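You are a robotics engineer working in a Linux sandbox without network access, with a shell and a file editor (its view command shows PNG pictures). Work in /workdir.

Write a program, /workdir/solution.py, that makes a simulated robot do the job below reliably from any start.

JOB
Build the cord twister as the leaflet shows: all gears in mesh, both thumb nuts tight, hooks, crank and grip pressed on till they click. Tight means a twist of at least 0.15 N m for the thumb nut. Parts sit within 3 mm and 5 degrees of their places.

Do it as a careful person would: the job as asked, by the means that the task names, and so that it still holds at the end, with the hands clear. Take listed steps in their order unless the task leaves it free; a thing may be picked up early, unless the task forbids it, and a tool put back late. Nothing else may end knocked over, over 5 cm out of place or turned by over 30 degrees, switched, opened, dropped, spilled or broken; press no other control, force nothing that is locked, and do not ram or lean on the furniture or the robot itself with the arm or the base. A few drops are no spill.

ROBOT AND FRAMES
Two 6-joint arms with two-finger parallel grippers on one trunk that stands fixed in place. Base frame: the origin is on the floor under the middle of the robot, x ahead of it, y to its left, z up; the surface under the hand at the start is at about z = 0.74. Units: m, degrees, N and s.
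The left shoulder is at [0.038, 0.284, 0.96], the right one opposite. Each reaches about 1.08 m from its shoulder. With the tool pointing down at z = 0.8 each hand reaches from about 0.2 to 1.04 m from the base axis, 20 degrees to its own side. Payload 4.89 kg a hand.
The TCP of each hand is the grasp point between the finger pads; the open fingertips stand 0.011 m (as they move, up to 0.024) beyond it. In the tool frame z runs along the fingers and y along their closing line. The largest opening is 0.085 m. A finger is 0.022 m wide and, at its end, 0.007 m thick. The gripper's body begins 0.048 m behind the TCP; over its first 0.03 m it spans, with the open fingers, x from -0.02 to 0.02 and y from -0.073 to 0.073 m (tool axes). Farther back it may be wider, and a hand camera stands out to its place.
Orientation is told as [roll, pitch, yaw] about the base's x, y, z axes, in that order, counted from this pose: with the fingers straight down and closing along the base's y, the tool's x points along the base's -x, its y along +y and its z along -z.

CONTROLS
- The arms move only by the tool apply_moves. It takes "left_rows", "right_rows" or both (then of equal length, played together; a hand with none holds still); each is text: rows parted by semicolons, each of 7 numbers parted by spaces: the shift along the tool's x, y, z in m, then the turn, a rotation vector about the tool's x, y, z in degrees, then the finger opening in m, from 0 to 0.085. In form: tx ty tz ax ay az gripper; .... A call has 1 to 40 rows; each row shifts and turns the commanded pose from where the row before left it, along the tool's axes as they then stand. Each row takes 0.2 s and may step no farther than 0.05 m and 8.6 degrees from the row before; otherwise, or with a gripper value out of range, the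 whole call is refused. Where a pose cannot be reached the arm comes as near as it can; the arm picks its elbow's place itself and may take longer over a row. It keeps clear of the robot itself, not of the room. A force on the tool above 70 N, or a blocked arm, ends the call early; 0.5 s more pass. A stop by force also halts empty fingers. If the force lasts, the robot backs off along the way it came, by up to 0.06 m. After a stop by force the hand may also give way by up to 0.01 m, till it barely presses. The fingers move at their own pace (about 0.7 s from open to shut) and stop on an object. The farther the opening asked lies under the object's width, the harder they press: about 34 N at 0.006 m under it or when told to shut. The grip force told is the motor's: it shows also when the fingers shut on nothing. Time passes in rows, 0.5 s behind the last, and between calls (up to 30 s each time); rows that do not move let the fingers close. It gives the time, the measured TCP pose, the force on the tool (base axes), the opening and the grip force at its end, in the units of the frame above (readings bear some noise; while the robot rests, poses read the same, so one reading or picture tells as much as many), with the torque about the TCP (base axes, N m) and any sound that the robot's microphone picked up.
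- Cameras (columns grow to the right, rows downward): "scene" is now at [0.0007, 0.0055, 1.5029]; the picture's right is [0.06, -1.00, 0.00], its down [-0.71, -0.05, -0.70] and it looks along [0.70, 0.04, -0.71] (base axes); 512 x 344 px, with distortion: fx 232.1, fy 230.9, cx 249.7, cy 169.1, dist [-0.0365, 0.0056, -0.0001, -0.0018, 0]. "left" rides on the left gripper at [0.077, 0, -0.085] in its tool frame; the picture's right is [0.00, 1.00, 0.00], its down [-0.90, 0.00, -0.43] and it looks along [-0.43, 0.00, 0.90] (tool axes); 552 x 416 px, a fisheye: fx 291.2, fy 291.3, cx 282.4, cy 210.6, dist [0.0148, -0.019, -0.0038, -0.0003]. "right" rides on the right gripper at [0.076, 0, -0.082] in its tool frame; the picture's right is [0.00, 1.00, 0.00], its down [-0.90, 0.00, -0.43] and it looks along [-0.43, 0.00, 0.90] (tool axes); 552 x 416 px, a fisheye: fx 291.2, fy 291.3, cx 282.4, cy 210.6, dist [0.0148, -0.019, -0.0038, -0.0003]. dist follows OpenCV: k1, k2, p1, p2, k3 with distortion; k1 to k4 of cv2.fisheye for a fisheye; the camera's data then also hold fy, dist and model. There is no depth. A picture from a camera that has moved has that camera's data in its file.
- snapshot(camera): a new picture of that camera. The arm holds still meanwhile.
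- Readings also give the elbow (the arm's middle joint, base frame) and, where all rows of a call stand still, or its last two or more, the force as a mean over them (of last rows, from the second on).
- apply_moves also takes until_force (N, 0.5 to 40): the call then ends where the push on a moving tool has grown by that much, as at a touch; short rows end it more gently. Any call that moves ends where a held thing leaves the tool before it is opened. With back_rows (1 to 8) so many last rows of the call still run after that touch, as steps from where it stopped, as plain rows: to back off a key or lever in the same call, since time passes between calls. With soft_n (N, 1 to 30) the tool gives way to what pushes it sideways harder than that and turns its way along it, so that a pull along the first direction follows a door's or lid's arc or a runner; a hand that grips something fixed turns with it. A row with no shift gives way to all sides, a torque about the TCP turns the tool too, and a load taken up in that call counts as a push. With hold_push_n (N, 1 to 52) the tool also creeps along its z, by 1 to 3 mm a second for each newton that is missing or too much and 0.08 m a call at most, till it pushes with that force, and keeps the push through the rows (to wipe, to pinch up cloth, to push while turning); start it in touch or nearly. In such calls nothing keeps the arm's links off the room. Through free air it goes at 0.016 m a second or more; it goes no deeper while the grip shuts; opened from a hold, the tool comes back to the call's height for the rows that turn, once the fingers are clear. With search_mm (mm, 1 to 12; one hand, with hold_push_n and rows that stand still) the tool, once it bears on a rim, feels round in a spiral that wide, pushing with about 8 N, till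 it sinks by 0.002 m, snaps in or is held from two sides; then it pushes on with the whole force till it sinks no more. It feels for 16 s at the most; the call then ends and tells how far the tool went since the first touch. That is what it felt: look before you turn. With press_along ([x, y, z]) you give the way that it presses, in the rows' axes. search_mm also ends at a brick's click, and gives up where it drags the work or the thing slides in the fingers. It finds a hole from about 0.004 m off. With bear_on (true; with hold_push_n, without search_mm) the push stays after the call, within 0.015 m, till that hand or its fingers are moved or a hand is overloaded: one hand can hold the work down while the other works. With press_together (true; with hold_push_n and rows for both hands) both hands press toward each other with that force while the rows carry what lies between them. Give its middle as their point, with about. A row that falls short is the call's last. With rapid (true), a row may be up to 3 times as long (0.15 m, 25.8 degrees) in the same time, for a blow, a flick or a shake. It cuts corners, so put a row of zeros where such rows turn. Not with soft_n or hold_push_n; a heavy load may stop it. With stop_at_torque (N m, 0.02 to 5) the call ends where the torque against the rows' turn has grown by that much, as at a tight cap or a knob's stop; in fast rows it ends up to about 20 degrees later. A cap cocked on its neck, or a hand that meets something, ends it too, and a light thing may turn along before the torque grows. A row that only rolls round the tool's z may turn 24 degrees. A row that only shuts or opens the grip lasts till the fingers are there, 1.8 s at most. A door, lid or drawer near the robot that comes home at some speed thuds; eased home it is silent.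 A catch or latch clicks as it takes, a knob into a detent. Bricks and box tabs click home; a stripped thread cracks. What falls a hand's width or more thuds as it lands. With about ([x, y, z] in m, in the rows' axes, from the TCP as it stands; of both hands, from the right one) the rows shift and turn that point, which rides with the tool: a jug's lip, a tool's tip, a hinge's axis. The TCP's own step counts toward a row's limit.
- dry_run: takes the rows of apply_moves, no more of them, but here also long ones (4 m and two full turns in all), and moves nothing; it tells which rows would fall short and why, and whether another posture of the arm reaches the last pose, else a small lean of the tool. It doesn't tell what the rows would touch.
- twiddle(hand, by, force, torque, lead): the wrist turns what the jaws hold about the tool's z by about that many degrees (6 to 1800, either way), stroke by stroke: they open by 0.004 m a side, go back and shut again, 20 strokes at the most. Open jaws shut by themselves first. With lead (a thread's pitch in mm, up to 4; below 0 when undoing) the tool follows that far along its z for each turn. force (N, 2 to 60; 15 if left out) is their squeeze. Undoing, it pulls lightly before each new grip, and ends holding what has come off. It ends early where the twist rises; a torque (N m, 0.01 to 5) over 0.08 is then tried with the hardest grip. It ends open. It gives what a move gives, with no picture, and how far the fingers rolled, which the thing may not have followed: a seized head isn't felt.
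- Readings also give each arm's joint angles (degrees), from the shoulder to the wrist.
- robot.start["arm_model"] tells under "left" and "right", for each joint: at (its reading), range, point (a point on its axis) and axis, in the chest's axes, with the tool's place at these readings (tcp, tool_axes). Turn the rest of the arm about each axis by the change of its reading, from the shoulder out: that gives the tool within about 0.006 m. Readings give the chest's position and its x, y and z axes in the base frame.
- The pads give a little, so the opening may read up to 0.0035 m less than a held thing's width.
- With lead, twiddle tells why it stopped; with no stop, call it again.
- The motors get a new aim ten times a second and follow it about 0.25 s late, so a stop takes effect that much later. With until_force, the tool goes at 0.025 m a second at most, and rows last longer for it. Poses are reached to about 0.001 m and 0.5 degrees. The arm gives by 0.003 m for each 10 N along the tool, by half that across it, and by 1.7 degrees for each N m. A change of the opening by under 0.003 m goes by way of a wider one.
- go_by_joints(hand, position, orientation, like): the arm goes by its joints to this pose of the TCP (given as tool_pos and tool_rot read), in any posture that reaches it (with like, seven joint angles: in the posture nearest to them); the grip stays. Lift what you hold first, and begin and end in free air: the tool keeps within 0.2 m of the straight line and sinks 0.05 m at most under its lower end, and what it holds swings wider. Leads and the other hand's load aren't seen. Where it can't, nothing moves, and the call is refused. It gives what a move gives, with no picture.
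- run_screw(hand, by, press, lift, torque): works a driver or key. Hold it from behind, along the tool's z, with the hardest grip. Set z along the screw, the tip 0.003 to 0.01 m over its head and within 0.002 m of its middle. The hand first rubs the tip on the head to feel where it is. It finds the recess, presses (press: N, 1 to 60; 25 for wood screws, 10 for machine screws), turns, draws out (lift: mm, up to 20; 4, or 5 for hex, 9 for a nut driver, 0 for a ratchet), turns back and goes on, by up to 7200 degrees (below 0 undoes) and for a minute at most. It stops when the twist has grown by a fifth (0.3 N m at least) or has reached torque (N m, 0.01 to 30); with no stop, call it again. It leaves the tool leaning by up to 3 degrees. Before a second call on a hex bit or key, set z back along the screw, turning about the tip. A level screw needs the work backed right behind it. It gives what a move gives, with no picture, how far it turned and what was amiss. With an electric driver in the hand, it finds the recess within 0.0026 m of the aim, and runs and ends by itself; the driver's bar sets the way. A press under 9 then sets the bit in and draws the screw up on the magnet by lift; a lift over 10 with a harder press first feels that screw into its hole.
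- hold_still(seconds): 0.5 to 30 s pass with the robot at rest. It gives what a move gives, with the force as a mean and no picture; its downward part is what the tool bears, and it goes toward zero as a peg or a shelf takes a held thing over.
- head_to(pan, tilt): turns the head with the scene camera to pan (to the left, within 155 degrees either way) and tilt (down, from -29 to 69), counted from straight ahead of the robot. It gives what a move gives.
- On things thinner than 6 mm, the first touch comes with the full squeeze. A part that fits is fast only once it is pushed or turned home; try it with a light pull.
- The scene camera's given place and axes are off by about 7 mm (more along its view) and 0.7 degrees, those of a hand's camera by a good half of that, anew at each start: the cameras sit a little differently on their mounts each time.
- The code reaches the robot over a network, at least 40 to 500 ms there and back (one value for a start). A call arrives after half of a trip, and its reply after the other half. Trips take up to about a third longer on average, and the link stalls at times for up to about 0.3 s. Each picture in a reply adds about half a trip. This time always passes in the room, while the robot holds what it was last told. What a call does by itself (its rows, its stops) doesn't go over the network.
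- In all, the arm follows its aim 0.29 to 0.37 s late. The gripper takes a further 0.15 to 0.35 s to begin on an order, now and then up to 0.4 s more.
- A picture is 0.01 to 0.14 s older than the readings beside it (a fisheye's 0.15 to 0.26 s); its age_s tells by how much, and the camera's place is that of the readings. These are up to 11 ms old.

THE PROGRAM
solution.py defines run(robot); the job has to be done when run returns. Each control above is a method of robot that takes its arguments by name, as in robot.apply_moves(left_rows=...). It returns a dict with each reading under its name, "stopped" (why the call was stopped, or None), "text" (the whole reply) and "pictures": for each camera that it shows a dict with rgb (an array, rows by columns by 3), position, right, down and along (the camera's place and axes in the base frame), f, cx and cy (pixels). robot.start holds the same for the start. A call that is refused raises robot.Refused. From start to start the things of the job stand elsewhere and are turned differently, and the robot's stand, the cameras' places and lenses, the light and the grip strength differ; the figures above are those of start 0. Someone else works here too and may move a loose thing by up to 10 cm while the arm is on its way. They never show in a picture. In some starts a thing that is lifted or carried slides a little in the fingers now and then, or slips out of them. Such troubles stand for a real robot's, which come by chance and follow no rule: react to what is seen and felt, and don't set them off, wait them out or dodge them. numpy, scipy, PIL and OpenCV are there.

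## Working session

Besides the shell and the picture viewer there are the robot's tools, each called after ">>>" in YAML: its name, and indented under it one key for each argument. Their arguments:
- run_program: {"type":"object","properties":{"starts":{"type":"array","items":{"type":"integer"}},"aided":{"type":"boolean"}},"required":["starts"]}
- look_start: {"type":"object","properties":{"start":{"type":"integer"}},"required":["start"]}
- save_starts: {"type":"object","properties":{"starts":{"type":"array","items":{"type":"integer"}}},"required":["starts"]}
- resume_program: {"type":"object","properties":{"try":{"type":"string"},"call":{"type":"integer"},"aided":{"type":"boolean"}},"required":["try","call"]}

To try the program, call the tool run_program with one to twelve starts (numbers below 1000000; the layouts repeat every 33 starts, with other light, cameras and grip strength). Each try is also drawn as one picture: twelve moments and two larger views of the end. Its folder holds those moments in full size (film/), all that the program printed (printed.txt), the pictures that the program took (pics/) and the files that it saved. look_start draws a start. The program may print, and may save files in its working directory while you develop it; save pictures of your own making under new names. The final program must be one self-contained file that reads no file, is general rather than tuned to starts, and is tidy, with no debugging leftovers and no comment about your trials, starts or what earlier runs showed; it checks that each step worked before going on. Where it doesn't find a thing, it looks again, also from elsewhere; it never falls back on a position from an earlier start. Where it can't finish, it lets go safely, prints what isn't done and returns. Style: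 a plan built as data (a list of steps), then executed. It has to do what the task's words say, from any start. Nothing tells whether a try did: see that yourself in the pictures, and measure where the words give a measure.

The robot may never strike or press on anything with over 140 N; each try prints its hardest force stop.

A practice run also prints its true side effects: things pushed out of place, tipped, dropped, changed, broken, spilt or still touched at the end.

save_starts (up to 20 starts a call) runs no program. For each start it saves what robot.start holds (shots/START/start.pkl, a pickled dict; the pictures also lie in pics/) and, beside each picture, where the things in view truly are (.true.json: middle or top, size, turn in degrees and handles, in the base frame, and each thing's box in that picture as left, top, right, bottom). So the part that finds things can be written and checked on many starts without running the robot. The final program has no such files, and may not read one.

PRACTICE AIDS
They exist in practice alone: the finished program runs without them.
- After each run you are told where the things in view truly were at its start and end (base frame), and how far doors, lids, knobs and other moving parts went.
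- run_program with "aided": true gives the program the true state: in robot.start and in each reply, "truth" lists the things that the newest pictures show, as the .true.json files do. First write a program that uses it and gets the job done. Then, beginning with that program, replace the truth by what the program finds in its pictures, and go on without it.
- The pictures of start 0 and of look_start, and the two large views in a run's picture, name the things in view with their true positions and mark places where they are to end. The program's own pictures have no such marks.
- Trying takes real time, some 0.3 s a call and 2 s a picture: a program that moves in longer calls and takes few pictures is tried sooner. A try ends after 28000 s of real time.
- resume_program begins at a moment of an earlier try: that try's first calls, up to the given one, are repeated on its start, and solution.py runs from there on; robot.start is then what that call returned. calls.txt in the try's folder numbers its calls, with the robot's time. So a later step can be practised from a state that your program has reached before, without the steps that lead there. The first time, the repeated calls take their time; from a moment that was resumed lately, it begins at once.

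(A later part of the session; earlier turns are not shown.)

View /workdir/runs/013_start6/film.png

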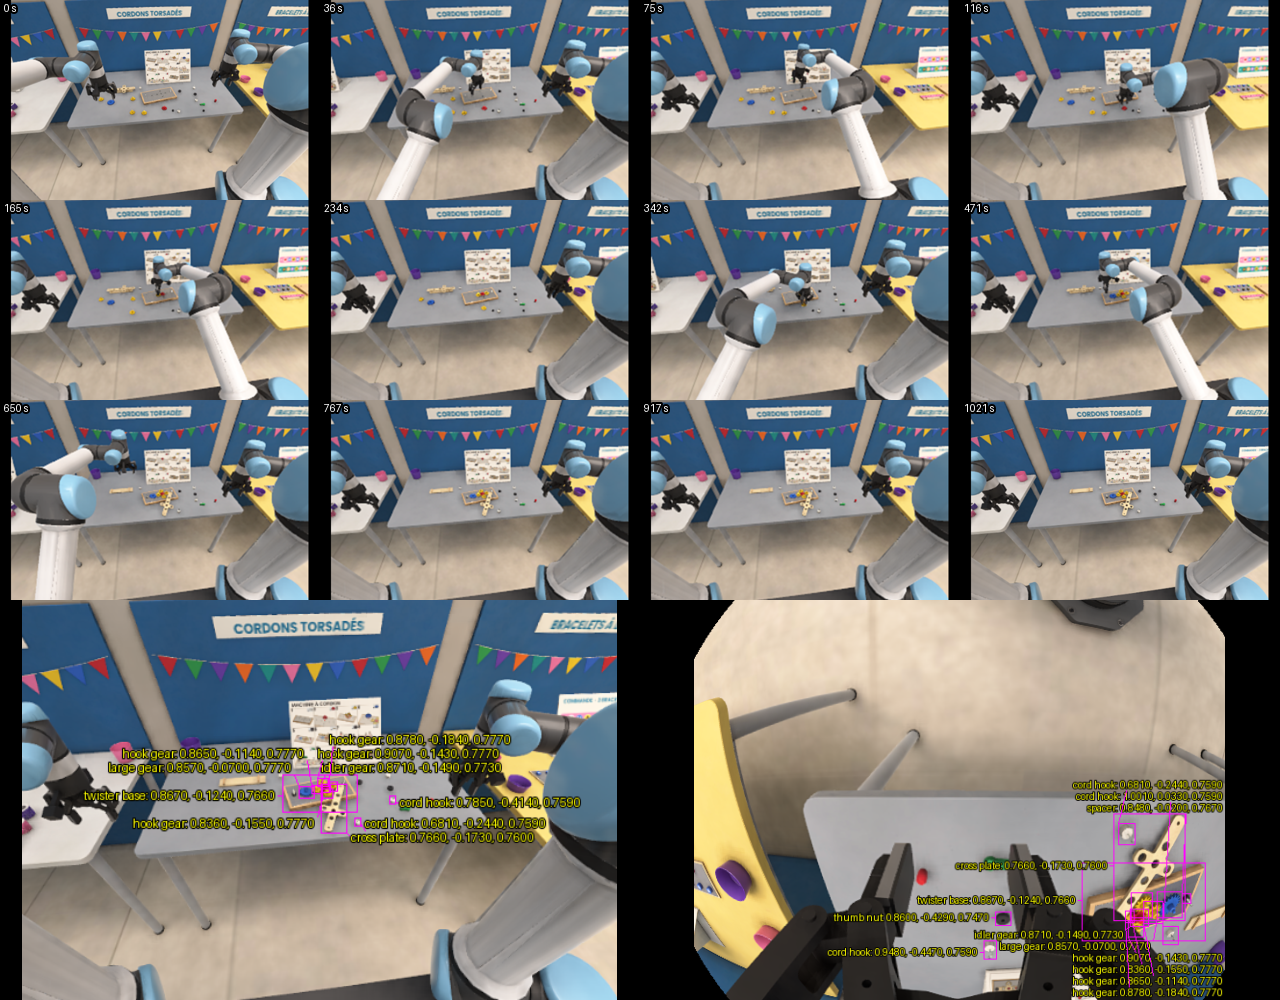

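```bash
cd /workdir; ls; wc -l parts/*; cat tmp/mk.sh; cat parts/00_head.py parts/10_geometry.py parts/15_parts.py parts/17_gripper.py parts/18_plan.py
```

```text
__pycache__
parts
pics
runs
shots
solution.py
src
start0
tmp
   11 parts/00_head.py
   80 parts/10_geometry.py
  130 parts/15_parts.py
   31 parts/17_gripper.py
   33 parts/18_plan.py
  136 parts/20_camera.py
  124 parts/30_fit.py
  146 parts/35_survey.py
  142 parts/40_arm.py
  240 parts/50_bench.py
  381 parts/60_build.py
 1454 total
#!/bin/bash
cd /workdir; if [ "$1" = final ]; then cat parts/*.py > solution.py; else cat parts/*.py tmp/dev2.py > solution.py; fi; python3 -m py_compile solution.py && wc -l solution.py
"""Builds the cord twister: finds the parts with the hand cameras, then works through the leaflet's steps."""

import math
from dataclasses import dataclass, field

import cv2
import numpy as np
from scipy.optimize import least_squares
from scipy.spatial.transform import Rotation


# ------------------------------------------------------------------ geometry

MM = 0.001
UP = np.array([0.0, 0.0, 1.0])
TOOL_DOWN = np.diag([-1.0, 1.0, -1.0])


def turn(vector):
    """Rotation matrix of a rotation vector given in degrees."""
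    return cv2.Rodrigues(np.radians(np.asarray(vector, float)))[0]


def turn_vector(matrix):
    return Rotation.from_matrix(matrix).as_rotvec(degrees=True)


def wrap(angle, period=360.0):
    return (angle + period / 2) % period - period / 2


def bearing(vector):
    return math.degrees(math.atan2(vector[1], vector[0]))


def gap(a, b):
    """Distance between two points, seen from above."""
    return math.hypot(a[0] - b[0], a[1] - b[1])


class Pose:
    """A place p and a rotation R."""

    def __init__(self, p=(0, 0, 0), R=None):
        self.p = np.array(p, float)
        self.R = np.eye(3) if R is None else R

    @staticmethod
    def flat(x, y, z, yaw=0.0):
        return Pose((x, y, z), turn((0, 0, yaw)))

    def __matmul__(self, other):
        return Pose(self(other.p), self.R @ other.R)

    def __call__(self, points):
        return np.asarray(points, float) @ self.R.T + self.p

    def inverse(self):
        return Pose(-self.R.T @ self.p, self.R.T)

    def shifted(self, shift):
        return Pose(self.p + shift, self.R)

    def raised(self, height):
        return self.shifted(UP * height)

    def at_level(self, z):
        return self.raised(z - self.p[2])

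    def nudged(self, step):
        """Shifted by step[:3] (mm) and turned in place by step[3:] (degrees), in the outer axes."""
        return Pose(self.p + step[:3] * MM, turn(step[3:]) @ self.R)

    @property
    def yaw(self):
        return bearing(self.R[:, 0])

    @property
    def tilt(self):
        return math.degrees(math.acos(np.clip(self.R[2, 2], -1, 1)))


def tool_axes(yaw, lean=0.0):
    """Tool pointing down, turned by yaw, with its fingers swung away from the camera by lean."""
    return turn((0, 0, yaw)) @ turn((0, -lean, 0)) @ TOOL_DOWN


def tool_yaw(R):
    return bearing(np.cross(R[:, 1], UP))


# ------------------------------------------------------------------ the kit (sizes in mm)

def drum(*profile, at=(0, 0)):
    """Convex turned solid from (radius, height) pairs."""
    angle = np.linspace(0, 2 * np.pi, 40, endpoint=False)
    return np.vstack([np.c_[at[0] + r * np.cos(angle), at[1] + r * np.sin(angle), np.full(40, z)]
                      for r, z in profile]) * MM


def block(xs, ys, zs):
    return np.array([(x, y, z) for x in xs for y in ys for z in zs], float) * MM


def gear(teeth, spigot):
    pitch = 1.5 * teeth
    tooth = np.vstack([block([pitch + r], (-w, w), (0, 7.5)) for r, w in ((-4.7, 1.8), (-0.4, 2.0), (2.6, 0.7))])
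    solids = [drum((pitch - 3.7, 0), (pitch - 3.7, 7.5)), drum((7.9, 7.5), (7.9, 21.5), (6.7, 22.7))]
    solids += [tooth @ turn((0, 0, 360 * k / teeth)).T for k in range(teeth)]
    return solids + [drum((3.2, 22.7), (3.2, 29.2), (2.4, 30))] * spigot


def straight_edge(start, end, z):
    """Samples (point, normal) of a level edge that has its material on the left."""
    start, end = np.array(start, float), np.array(end, float)
    length = np.linalg.norm(end - start)
    along = (end - start) / length
    return [((*(start + along * s), z), (along[1], -along[0], 0)) for s in np.arange(1.5, length - 1, 2.0)]


def round_edge(centre, radius, z, side, span=(0, 360)):
    """Samples of a level arc with the material inside (side 1) or outside (side -1)."""
    count = int(radius * math.radians(span[1] - span[0]) / 1.3) + 2
    return [((centre[0] + radius * math.cos(a), centre[1] + radius * math.sin(a), z),
             (side * math.cos(a), side * math.sin(a), 0)) for a in np.radians(np.linspace(*span, count, endpoint=False))]


def edge_table(samples):
    points, normals = (np.array(column, float) for column in zip(*samples))
    return points * MM, normals


def rectangle_edges(a, b, z, way):
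    corners = [(a, b), (-a, b), (-a, -b), (a, -b)][::way]
    return [s for k in range(4) for s in straight_edge(corners[k - 1], corners[k], z)]


TABLE = 0.74
REST_HEIGHT = 16 * MM
SHEET_HEIGHT = 21.8 * MM
CROSS = 25.0
IDLER_PIN = (CROSS, 0)
HOOK_PINS = [(CROSS - 36, 0), (CROSS + 36, 0), (CROSS, 36), (CROSS, -36)]
LARGE_PIN = (CROSS - 81, 0)
PINS = [IDLER_PIN, *HOOK_PINS, LARGE_PIN]
STUDS = [(-107, 0), (107, 0)]
PIN_ROW = sorted(u for u, v in PINS + STUDS if v == 0)
CRANK_ARM = 25.0


def plate_edges(bar=15.0, arm=15.0):
    samples = []
    for s in (1, -1):
        for a, b in (((113, bar), (CROSS + arm + 3, bar)), ((CROSS + arm, bar + 3), (CROSS + arm, 40)),
                     ((CROSS - arm, 40), (CROSS - arm, bar + 3)), ((CROSS - arm - 3, bar), (-113, bar))):
            samples += straight_edge(*[(x, s * y) for x, y in (a, b)][::s], 8)
        samples += straight_edge((s * 121, -s * 7), (s * 121, s * 7), 8)
    for holes, radius in ((PINS, 8.55), (STUDS, 3.45)):
        samples += [s for hole in holes for s in round_edge(hole, radius, 8, -1)]
    return edge_table(samples)


@dataclass
class Grasp:
    """Where the fingers close: the spot on the part, its width there, and the tool's yaws on it (None for any)."""
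    width: float
    spot: tuple = (0, 0)
    yaws: tuple = None


@dataclass(eq=False)
class Kind:
    """What a part looks like and how it is held. Its origin is the middle of its underside."""
    name: str
    tint: str
    radius: float
    height: float
    solids: list = None
    edges: tuple = None
    period: float = 0.0
    tip_height: float = 0.0
    grasps: list = None
    on_table: "Kind" = None
    trimmings: list = field(default_factory=list)

    def shell(self):
        """Points all over the part, for keeping clear of it."""
        return np.vstack((self.solids or [self.edges[0]]) + self.trimmings)


def gear_kind(name, tint, teeth, spigot):
    return Kind(name, tint, (1.5 * teeth + 2.6) * MM, (30 if spigot else 22.7) * MM, gear(teeth, spigot),
                period=360 / teeth, tip_height=10.5 * MM, grasps=[Grasp(16 * MM)])


IDLER = gear_kind("idler gear", "red", 12, False)
HOOK_GEAR = gear_kind("hook gear", "yellow", 12, True)
LARGE_GEAR = gear_kind("large gear", "blue", 18, True)
SPACER = Kind("spacer", "dark", 8 * MM, 9.5 * MM, [drum((7.4, 0), (7.9, 0.5), (7.9, 9), (7.4, 9.5))],
              tip_height=2 * MM, grasps=[Grasp(16 * MM)])
NUT = Kind("thumb nut", "dark", 13 * MM, 14 * MM, [drum((12.8, 5), (12.8, 13.5)), drum((7.5, 0), (7.5, 5))],
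           tip_height=3 * MM, grasps=[Grasp(26 * MM)])
HOOK = Kind("cord hook", "neutral", 10.5 * MM, 37 * MM, [drum((10.5, 0), (10.5, 13.5))],
            tip_height=3 * MM, grasps=[Grasp(21 * MM)], trimmings=[drum((9, 28), (5, 37))],
            on_table=Kind("top of a cord hook", "white", 10.5 * MM, 14 * MM, [drum((10.5, 13.5))]))
CRANK = Kind("crank", "green", 32 * MM, 20 * MM,
             [drum((10.2, 0), (10.2, 12)), np.vstack([drum((6.5, 0), (6.5, 12), at=(x, 0)) for x in (0, CRANK_ARM)])],
             period=360, tip_height=2.5 * MM, trimmings=[drum((3, 20), at=(CRANK_ARM, 0))],
             grasps=[Grasp(21 * MM, yaws=(0, 180)), Grasp(42 * MM, (10.6, 0), (90, -90))])
GRIP = Kind("crank grip", "red", 8 * MM, 27.2 * MM, [drum((6.3, 0), (8, 8), (8, 21.4), (5.2, 27.2))],
            tip_height=7 * MM, grasps=[Grasp(16 * MM)])
PLATE = Kind("cross plate", "pale", 122 * MM, 8 * MM, edges=plate_edges(), period=360, tip_height=1.5 * MM,
             grasps=[Grasp(30 * MM, (-7, 0), (0, 180))] + [Grasp(30 * MM, (CROSS, v), (90, -90)) for v in (36, -36)])
PLATE_BLOCKS = [block((-121, 121), (-15, 15), (0, 8)), block((CROSS - 15, CROSS + 15), (-52, 52), (0, 8))]
PLATE_REST = Kind("rest of the plate", "pale", 98 * MM, REST_HEIGHT, edges=edge_table(rectangle_edges(97, 24, 16, 1)))
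BASE = Kind("base", "wood", 157 * MM, 32 * MM, period=360, tip_height=2 * MM,
            edges=edge_table(rectangle_edges(130, 62, 0, -1) + rectangle_edges(139.6, 69.7, -1.2, 1)),
            trimmings=[drum((3, 12), at=pin) for pin in PINS] + [drum((3, 31.2), at=stud) for stud in STUDS],
            grasps=[Grasp((b - a + 5.5) * MM, ((a + b) / 2, 0), (90, -90)) for a, b in zip(PIN_ROW, PIN_ROW[1:])])


# ------------------------------------------------------------------ the gripper

def finger_length(width):
    """How far the fingertips stand beyond the TCP at an opening."""
    return float(np.interp(width, (0, 0.015, 0.026, 0.04, 0.06, 0.085), (0.024, 0.0243, 0.0238, 0.0224, 0.0187, 0.011)))


def gripper_solids(width):
    """The fingers and the gripper's body in the tool's axes."""
    w, tip = width / 2 / MM, finger_length(width) / MM
    solids = [block((-38, 38), (-45, 45), (-60, -75)), block((-20, 20), (-73, 73), (-48, -75))]
    for s in (1, -1):
        knuckle = block((-15, 15), (s * w, s * (w + 25)), (tip - 36, tip - 52))
        solids += [block((-11, 11), (s * w, s * (w + 7.5)), (tip, tip - 38)),
                   np.vstack([block((-8, 8), (s * (w + 6), s * (w + 10)), [tip - 8]), knuckle]),
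                   np.vstack([knuckle, block((-20, 20), (s * 8, s * 70), [-60])])]
    return solids


def clearance(tool, shut, opening, points):
    """The least distance from points to the hand, with its fingers anywhere between two widths."""
    x, y, z = (tool.inverse()(points) / MM).T
    above_tips = finger_length(shut) / MM - z
    half_x = np.interp(above_tips, (0, 38, 70, 100, 105), (11, 12, 20, 20, 58))
    outer = np.minimum(opening / 2 / MM + np.interp(above_tips, (0, 6, 7, 46, 95), (7.5, 7.5, 13, 32, 60)), 75)
    inner = np.where(above_tips < 65, shut / 2 / MM, 0)
    fingers = np.max([np.abs(x) - half_x, np.abs(y) - outer, inner - np.abs(y), -3 * above_tips], 0)
    camera = np.max([np.abs(x - 78) - 17, np.abs(y) - 25, z + 84], 0)
    return min(fingers.min(), camera.min()) * MM


# ------------------------------------------------------------------ the leaflet

@dataclass(eq=False)
class Step:
    """One part to fit: its spot and level on the base, how far above that it meets its pin (mm), how it is made
    fast, and the earlier step whose part it meshes with or sits on."""
    kind: Kind
    spot: tuple
    level: float
    entry: float
    finish: str = "rest"
    mate: "Step" = None


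IDLER_STEP = Step(IDLER, IDLER_PIN, 0, 12)
HOOK_GEAR_STEPS = [Step(HOOK_GEAR, pin, 0, 12, mate=IDLER_STEP) for pin in HOOK_PINS]
CRANK_STEP = Step(CRANK, LARGE_PIN, 22.7, 7.3, "click")
PLAN = [
    IDLER_STEP,
    *HOOK_GEAR_STEPS,
    Step(LARGE_GEAR, LARGE_PIN, 0, 12, mate=HOOK_GEAR_STEPS[0]),
    *[Step(SPACER, stud, 0, 31.2) for stud in STUDS],
    Step(PLATE, (0, 0), 9.5, 21.7),
    *[Step(NUT, stud, 17.5, 13.7, "screw") for stud in STUDS],
    *[Step(HOOK, pin, 22.7, 7.3, "click") for pin in HOOK_PINS],
    CRANK_STEP,
    Step(GRIP, (LARGE_PIN[0] + CRANK_ARM, 0), 34.7, 7.5, "click", CRANK_STEP),
]
THREAD_PITCH = 1.0
THREAD_START = 5.8 * MM
NUT_TORQUE = 0.25
```

```bash
cd /workdir; cat parts/20_camera.py parts/30_fit.py parts/35_survey.py
```

```text
# ------------------------------------------------------------------ pictures

TINTS = {
    "yellow": lambda r, g, b, total: 2.5 * (np.minimum(r, g) - b) / total,
    "red": lambda r, g, b, total: 2.0 * (r - np.maximum(g, b)) / total,
    "blue": lambda r, g, b, total: 2.5 * (b - r) / total,
    "green": lambda r, g, b, total: 3.0 * (g - np.maximum(r, b)) / total,
    "wood": lambda r, g, b, total: 4.5 * (r - b) / total,
    "neutral": lambda r, g, b, total: 4.5 * (b - r) / total,
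    "dark": lambda r, g, b, total: -np.log(np.maximum(np.maximum(r, g), b) + 0.08),
    "white": lambda r, g, b, total: 1.6 * np.log(0.5 * (g + b) + 0.08),
    "pale": lambda r, g, b, total: 1.6 * np.log(0.5 * (r + g) + 0.08) + 2.0 * (r - b) / total,
}


def tint_of(rgb, name):
    """How much each pixel looks like the named material."""
    r, g, b = cv2.split(cv2.GaussianBlur(np.maximum(rgb, 0), (0, 0), 0.6))
    return TINTS[name](r, g, b, r + g + b + 0.25)


class View:
    """A picture of a hand camera, with the table's grey as 1. `mount` is the camera's pose on the tool."""

    def __init__(self, picture, grey, tool, mount, width):
        self.rgb = (picture["rgb"] / grey).astype(np.float32)
        self.tints = {}
        self.focus = np.array([picture["f"], picture["fy"]])
        self.centre = np.array([picture["cx"], picture["cy"]])
        self.dist = np.array(picture["dist"], float)
        self.tool, self.width = tool, width
        self.remount(mount)

    def remount(self, mount):
        self.mount, self.eye, self.open = mount, self.tool @ mount, None

    def shows(self, pixels, behind=()):
        """Which pixels lie in the picture, clear of the gripper and of the solids named."""
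        if self.open is None:
            rows, columns = np.indices(self.rgb.shape[:2])
            inside = np.hypot(columns - self.centre[0], rows - self.centre[1]) < 1.0 * self.focus[0]
            self.open = np.pad(inside[4:-4, 4:-4], 4).astype(np.uint8)
            self.blank(self.open, [self.tool(solid) for solid in gripper_solids(self.width)])
        mask = self.blank(self.open.copy(), behind) if len(behind) else self.open
        k = np.clip(np.round(pixels), 0, np.array(mask.shape[::-1]) - 1).astype(int)
        return mask[k[..., 1], k[..., 0]] > 0

    def blank(self, mask, solids):
        for solid in solids:
            between = (solid[:, None] + solid[None]).reshape(-1, 3) / 2 if len(solid) <= 16 else solid
            hull = cv2.convexHull(np.round(self.project(between)).astype(np.int32))
            cv2.fillConvexPoly(mask, hull, 0)
            cv2.polylines(mask, [hull], True, 0, 4)
        return mask

    def tint(self, name):
        if name not in self.tints:
            self.tints[name] = tint_of(self.rgb, name)
        return self.tints[name]

    def bulge(self, angle):
        k, a = self.dist, angle * angle
        return 1 + a * (k[0] + a * (k[1] + a * (k[2] + a * k[3])))

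    def project(self, points):
        q = (np.asarray(points, float) - self.eye.p) @ self.eye.R
        radius = np.hypot(q[..., 0], q[..., 1]) + 1e-12
        angle = np.minimum(np.arctan2(radius, q[..., 2]), 1.45)
        return q[..., :2] * (angle * self.bulge(angle) / radius)[..., None] * self.focus + self.centre

    def rays(self, pixels):
        q = (np.asarray(pixels, float) - self.centre) / self.focus
        radius = np.hypot(q[..., 0], q[..., 1]) + 1e-12
        angle = radius
        for _ in range(6):
            angle = radius / self.bulge(angle)
        ray = np.concatenate([q * (np.sin(angle) / radius)[..., None], np.cos(angle)[..., None]], -1)
        return ray @ self.eye.R.T

    def at_height(self, pixels, z):
        ray = self.rays(pixels)
        return self.eye.p + ray * ((z - self.eye.p[2]) / np.minimum(ray[..., 2], -1e-3))[..., None]


def sample(image, pixels):
    pixels = np.asarray(pixels, np.float32)
    return cv2.remap(image, pixels[..., 0], pixels[..., 1], cv2.INTER_CUBIC, borderMode=cv2.BORDER_REPLICATE)


def silhouette(view, solids, pose):
    """Points (in the thing's own axes) on the outline of a union of convex solids, and the outline's normals."""
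    spots, hulls = [], []
    for solid in solids:
        pixels = view.project(pose(solid))
        order = cv2.convexHull(pixels.astype(np.float32), clockwise=False, returnPoints=False)[:, 0]
        order = np.append(order, order[0])
        hull, corners = pixels[order], solid[order]
        sides = np.diff(hull, axis=0)
        length = np.hypot(sides[:, 0], sides[:, 1]) + 1e-9
        run = np.append(0, np.cumsum(length))
        at = np.linspace(0, run[-1], int(np.clip(run[-1] / 1.3, 4, 400)), endpoint=False)
        k = np.searchsorted(run, at, side="right") - 1
        share = ((at - run[k]) / length[k])[:, None]
        spots.append((corners[k] + share * (corners[k + 1] - corners[k]), hull[k] + share * sides[k],
                      np.c_[sides[k, 1], -sides[k, 0]] / length[k, None]))
        hulls.append(hull)
    points, pixels, normals = (np.concatenate(column) for column in zip(*spots))
    corner = np.floor(pixels.min(0)) - 5
    size = ((np.ceil(pixels.max(0)) + 5 - corner) * 3).astype(int)
    cover = np.zeros((size[1], size[0]), np.uint8)
    for hull in hulls:
        cv2.fillConvexPoly(cover, np.round((hull - corner) * 48).astype(np.int32), 1, shift=4)
    free = np.ones(len(points), bool)
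    for out in (0.8, 1.6, 2.4):
        k = np.round((pixels + out * normals - corner) * 3).astype(int)
        free &= cover[k[:, 1], k[:, 0]] == 0
    return points[free], normals[free]


def find_edges(view, tint, pixels, normals, reach):
    """Along each normal, where the tint falls most steeply: the offsets (px) and the drops there."""
    steps = np.arange(-reach - 2, reach + 2.01, 0.25)
    line = pixels[:, None] + normals[:, None] * steps[None, :, None]
    level, colour = sample(view.tint(tint), line), sample(view.rgb, line)
    drop = level[:, :-8] - level[:, 8:]
    change = np.linalg.norm(colour[:, 1:-7] - colour[:, 7:-1], axis=2)
    steps, row = steps[4:-4], np.arange(len(pixels))
    k = np.clip(np.argmax(drop * np.exp(-0.5 * (steps / reach) ** 2), 1), 1, len(steps) - 2)
    strength = drop[row, k]
    for _ in range(4):
        k = np.clip(k + (change[row, k + 1] > change[row, k]) - (change[row, k - 1] > change[row, k]), 1, len(steps) - 2)
    before, peak, after = change[row, k - 1], change[row, k], change[row, k + 1]
    bend = np.minimum(before - 2 * peak + after, -1e-6)
    return steps[k] + 0.25 * np.clip(0.5 * (before - after) / bend, -1, 1), strength


# ------------------------------------------------------------------ fitting shapes to pictures

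EDGE_DROP = 0.09
ON_TABLE = np.diag([20.0, 20, 0, 0, 0, 20])


def outline(view, kind, pose, behind=()):
    """The visible edge points of a thing: in its own axes, as pixels, and their normals in the picture."""
    if kind.solids:
        points, normals = silhouette(view, kind.solids, pose)
        pixels = view.project(pose(points))
    else:
        points, outward = kind.edges
        if kind is BASE:
            side_shows = ((pose.inverse()(view.eye.p) - points) * outward).sum(1) > -5 * MM
            keep = (points[:, 2] == 0) | ~side_shows
            points, outward = points[keep], outward[keep]
        pixels = view.project(pose(points))
        along = view.project(pose(points + 0.1 * MM * np.cross(UP, outward))) - pixels
        normals = np.c_[-along[:, 1], along[:, 0]] / (np.linalg.norm(along, axis=1)[:, None] + 1e-12)
    seen = view.shows(pixels, behind)
    return points[seen], pixels[seen], normals[seen]


def base_sides_seen(view, pose, behind=()):
    """How many edge points a view has on the base's short sides, and on its long ones."""
    u = np.abs(outline(view, BASE, pose, behind)[0][:, 0]) / MM
    short = np.isclose(u, 130) | np.isclose(u, 139.6)
    return np.array([short.sum(), (~short).sum()])


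def match_edges(view, kind, pose, reach, behind=()):
    """Edge points of the model, the picture's edges next to them, their normals, and which of those are real."""
    points, pixels, normals = outline(view, kind, pose, behind)
    if not len(points):
        return points, pixels, normals, np.zeros(0, bool)
    offset, drop = find_edges(view, kind.tint, pixels, normals, reach)
    return points, pixels + normals * offset[:, None], normals, drop > EDGE_DROP


def misfit(view, pose, match):
    points, pixels, normals, real = match
    return ((view.project(pose(points)) - pixels) * normals).sum(1)


def agreement(view, kind, pose, behind=()):
    """The share of the outline that lies on an edge of the right material."""
    match = match_edges(view, kind, pose, 2, behind)
    if len(match[0]) < 10:
        return 0.0
    return float(np.mean(match[3] & (np.abs(misfit(view, pose, match)) < 1.0)))


def robust_steps(residuals, x, scale):
    """Gauss-Newton steps that discount outliers. x counts in units of its expected spread."""
    for _ in range(3):
        r = residuals(x)
        slope = np.array([(residuals(x + 1e-3 * e) - r) / 1e-3 for e in np.eye(len(x))]).T
        weight = 1 / (1 + (r / scale) ** 2)
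        x = x - np.linalg.solve(slope.T @ (slope * weight[:, None]) + np.eye(len(x)), slope.T @ (weight * r) + x)
    return x


def refine(view, kind, guess, freedom, reaches=(3, 2, 2), behind=()):
    """Fits a pose to the edges. The columns of `freedom` are the ways (mm, degrees) in which it may be off."""
    x = np.zeros(freedom.shape[1])
    for reach in reaches:
        match = match_edges(view, kind, guess.nudged(freedom @ x), reach, behind)
        x = robust_steps(lambda y: misfit(view, guess.nudged(freedom @ y), match)[match[3]], x, 0.25 * reach)
    pose = guess.nudged(freedom @ x)
    return pose, agreement(view, kind, pose, behind)


def contrast(view, kind, pose, shifts, behind=()):
    """For each shift in the picture, how much more the inside of the outline has the thing's tint than the outside."""
    _, pixels, normals = outline(view, kind, pose, behind)
    if len(pixels) < 10:
        return np.full(len(shifts), -1.0)
    stride = len(pixels) // 150 + 1
    at, normals = pixels[None, ::stride] + shifts[:, None], normals[::stride] * 1.5
    tint = view.tint(kind.tint)
    return np.clip(sample(tint, at - normals) - sample(tint, at + normals), -0.4, 0.4).mean(1)


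def locate(view, kind, guess, radius, turns=None):
    """Finds an upright thing within `radius` of a guess, at the guess's height."""
    if turns is None:
        turns = np.arange(0, kind.period, 4 if kind.period < 360 else 10) if kind.period else [0]
    middle = guess.p + UP * min(kind.height / 2, 8 * MM)
    span = radius * view.focus[0] / np.linalg.norm(middle - view.eye.p)
    grid = np.linspace(-span, span, int(np.clip(span, 2, 20)) * 2 + 1)
    shifts = np.stack(np.meshgrid(grid, grid), -1).reshape(-1, 2)
    poses = [guess.nudged(np.array([0, 0, 0, 0, 0, angle])) for angle in turns]
    scores = np.array([contrast(view, kind, pose, shifts) for pose in poses])
    best, shift = np.unravel_index(np.argmax(scores), scores.shape)
    moved = view.at_height(view.project(middle) + shifts[shift], middle[2]) - middle
    return refine(view, kind, poses[best].shifted(moved), ON_TABLE, (4, 3, 2))


def calibrate(views, base):
    """Fits the camera's mount and the base's pose to pictures taken from several sides."""
    stated = views[0].mount
    spread = np.array([5.0, 5, 8, 0.6, 0.6, 0.6])
    freedom = np.diag([20.0, 20, 0.3, 0, 0, 10])
    x = np.zeros(12)

    def apply(y):
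        mount = stated.nudged(y[:6] * spread)
        for view in views:
            view.remount(mount)
        return base.nudged(freedom @ y[6:])

    def residuals(y):
        pose = apply(y)
        return np.concatenate([misfit(v, pose, m)[m[3]] for v, m in zip(views, matches)])

    for reach in (16, 12, 8, 5, 3, 2, 2):
        pose = apply(x)
        matches = [match_edges(view, BASE, pose, reach) for view in views]
        x = robust_steps(residuals, x, 0.25 * reach)
    pose = apply(x)
    return views[0].mount, Pose((*pose.p[:2], base.p[2]), pose.R), min(agreement(v, BASE, pose) for v in views)


# ------------------------------------------------------------------ finding things on the table

CELL = 2 * MM
GRID = np.stack(np.meshgrid(np.arange(0.46, 1.16, CELL), np.arange(-0.82, 0.72, CELL), indexing="ij"), -1)
FOUND = 0.6


@dataclass(eq=False)
class Thing:
    kind: Kind
    pose: Pose

    def shell(self):
        return self.pose(self.kind.shell())

    def bulk(self):
        """Convex solids that contain the thing."""
        return [self.pose(solid) for solid in PLATE_BLOCKS] if self.kind is PLATE else [self.shell()]


def on_plane(places, z):
    return np.concatenate([places, np.full((*places.shape[:-1], 1), z)], -1)


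def cells(points):
    """The cells of the grid that points lie in, as an index."""
    k = np.round((np.asarray(points)[..., :2] - GRID[0, 0]) / CELL).astype(int)
    return tuple(np.moveaxis(np.clip(k, 0, np.array(GRID.shape[:2]) - 1), -1, 0))


def table_colour(view):
    middle = GRID[(np.abs(GRID - (0.8, 0)) < (0.18, 0.5)).all(-1)][::7]
    pixels = view.project(on_plane(middle, TABLE))
    return np.median(sample(view.rgb, pixels[None, view.shows(pixels)])[0], 0)


def mosaic(views, z):
    """The pictures laid on a level plane, the nearer ones counting more."""
    points, colour, total = on_plane(GRID, z), 0.0, 1e-9
    for view in views:
        pixels = view.project(points)
        weight = view.shows(pixels) / np.linalg.norm(points - view.eye.p, axis=2) ** 6
        colour, total = colour + sample(view.rgb, pixels) * weight[..., None], total + weight
    return (colour / total[..., None]).astype(np.float32)


def rim_contrast(tint, points, normals, depth):
    """For each cell, how much the tint falls across an outline centred there."""
    half = int(np.abs(points[:, :2]).max() / CELL + depth / CELL) + 2
    kernel = np.zeros((2 * half + 1,) * 2, np.float32)
    for sign in (1, -1):
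        k = np.round((points - sign * depth * normals)[:, :2] / CELL).astype(int) + half
        np.add.at(kernel, (k[:, 0], k[:, 1]), sign / len(points))
    return cv2.filter2D(tint, -1, kernel)


def nearest_views(views, point, count=3):
    showing = [view for view in views if view.shows(view.project(point))]
    return sorted(showing, key=lambda view: np.linalg.norm(view.eye.p - point))[:count]


def footprint(points, margin):
    """The cells within a margin of the points' hull."""
    hull = cv2.convexHull(np.stack(cells(points)[::-1], -1).astype(np.int32))
    outside = cv2.fillConvexPoly(np.ones(GRID.shape[:2], np.uint8), hull, 0)
    return cv2.distanceTransform(outside, cv2.DIST_L2, 5) * CELL <= margin


def depth_in(area):
    """How far each cell lies inside an area (or, below zero, outside it)."""
    inside, outside = (cv2.distanceTransform(side.astype(np.uint8), cv2.DIST_L2, 5) for side in (area, ~area))
    return (inside - outside) * CELL


def find_large(views, kind, heights, allowed):
    """The pose of the base or the plate, at whichever of the heights fits best, and how well it fits."""
    top = kind.edges[0][:, 2].max()
    fits = []
    for z in heights:
        tint = np.clip(cv2.GaussianBlur(tint_of(mosaic(views, z + top), kind.tint), (0, 0), 1.2), 0, 0.6)
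        yaws = np.arange(0, 180 if kind is BASE else 360, 3)
        peaks = [cv2.minMaxLoc(rim_contrast(tint, *(Pose.flat(0, 0, 0, yaw)(e) for e in kind.edges), 4 * MM),
                               allowed.astype(np.uint8)) for yaw in yaws]
        best = int(np.argmax([peak[1] for peak in peaks]))
        guess = Pose.flat(*GRID[peaks[best][3][::-1]], z, yaws[best])
        fits += [refine(view, kind, guess, ON_TABLE, (6, 4, 3, 2)) for view in nearest_views(views, guess.p)]
    return max(fits, key=lambda fit: fit[1], default=(None, 0.0))


def facing_pins(views, base):
    """The base's pose, turned by half a turn if its pins stand the other way round."""
    def roughness(pose):
        ring = drum((1, 6), (3, 6), (5, 6))
        patches = np.array([pose(ring + (u * MM, v * MM, 0)) for u, v in (IDLER_PIN, *HOOK_PINS[2:])])
        return sum((sample(view.tint("white"), view.project(patches)).std(1)
                    * view.shows(view.project(patches)).all(1)).sum() for view in views)

    return max(base, base @ Pose.flat(0, 0, 0, 180), key=roughness)


def confirm(views, kind, guess):
    """Fits an upright part near a guess. Its quality is how well the nearest views agree with it."""
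    near = nearest_views(views, guess.p + UP * 8 * MM)
    if not near:
        return guess, 0.0
    looks = kind.on_table or kind
    pose, quality = locate(near[0], looks, guess, 16 * MM if kind is CRANK else 6 * MM)
    if quality < 0.4:
        return pose, quality
    others = [refine(view, looks, pose, np.diag([0.5, 0.5, 0, 0, 0, 2]), (2,))[1] for view in near[1:]]
    return pose, float(np.mean([quality] + sorted(others)[-1:]))


def find_small(views, wanted, z, allowed):
    """Upright small parts at height z, in the allowed cells. `wanted` tells how many of each kind there can be."""
    picture, fits = mosaic(views, z + 8 * MM), []
    for kind, count in wanted.items():
        radius = 9 * MM if kind is CRANK else min(kind.radius, 0.75 * kind.radius + 2.5 * MM)
        tint = cv2.GaussianBlur(tint_of(picture, (kind.on_table or kind).tint), (0, 0), 0.8)
        score = rim_contrast(tint, *edge_table(round_edge((0, 0), radius / MM, 0, 1)), 4 * MM)
        score[~allowed] = 0
        for _ in range(count + 6):
            _, peak, _, cell = cv2.minMaxLoc(score)
            if peak < 0.1:
                break
            cv2.circle(score, cell, int(2 * radius / CELL), 0.0, -1)
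            fits.append((kind, *confirm(views, kind, Pose.flat(*GRID[cell[::-1]], z))))
    things = []
    for kind, pose, quality in sorted(fits, key=lambda fit: -fit[2]):
        apart = all(gap(pose.p, thing.pose.p) > 15 * MM for thing in things)
        if quality > FOUND and apart and sum(thing.kind is kind for thing in things) < wanted[kind]:
            things.append(Thing(kind, pose))
    return things


def table_top(views):
    """The cells that belong to the table: the largest grey patch with all that it encloses."""
    picture = cv2.GaussianBlur(mosaic(views, TABLE), (0, 0), 1.5)
    level = picture.mean(2)
    grey = (level > 0.55) & (level < 1.35) & (np.ptp(picture, axis=2) < 0.1 * level)
    grey = cv2.morphologyEx(grey.astype(np.uint8), cv2.MORPH_OPEN, np.ones((7, 7), np.uint8))
    rim = max(cv2.findContours(grey, cv2.RETR_EXTERNAL, cv2.CHAIN_APPROX_SIMPLE)[0], key=cv2.contourArea)
    top = np.pad(cv2.fillPoly(np.zeros_like(grey), [rim], 1), 40)
    return cv2.morphologyEx(top, cv2.MORPH_CLOSE, np.ones((35, 35), np.uint8))[40:-40, 40:-40] > 0
```

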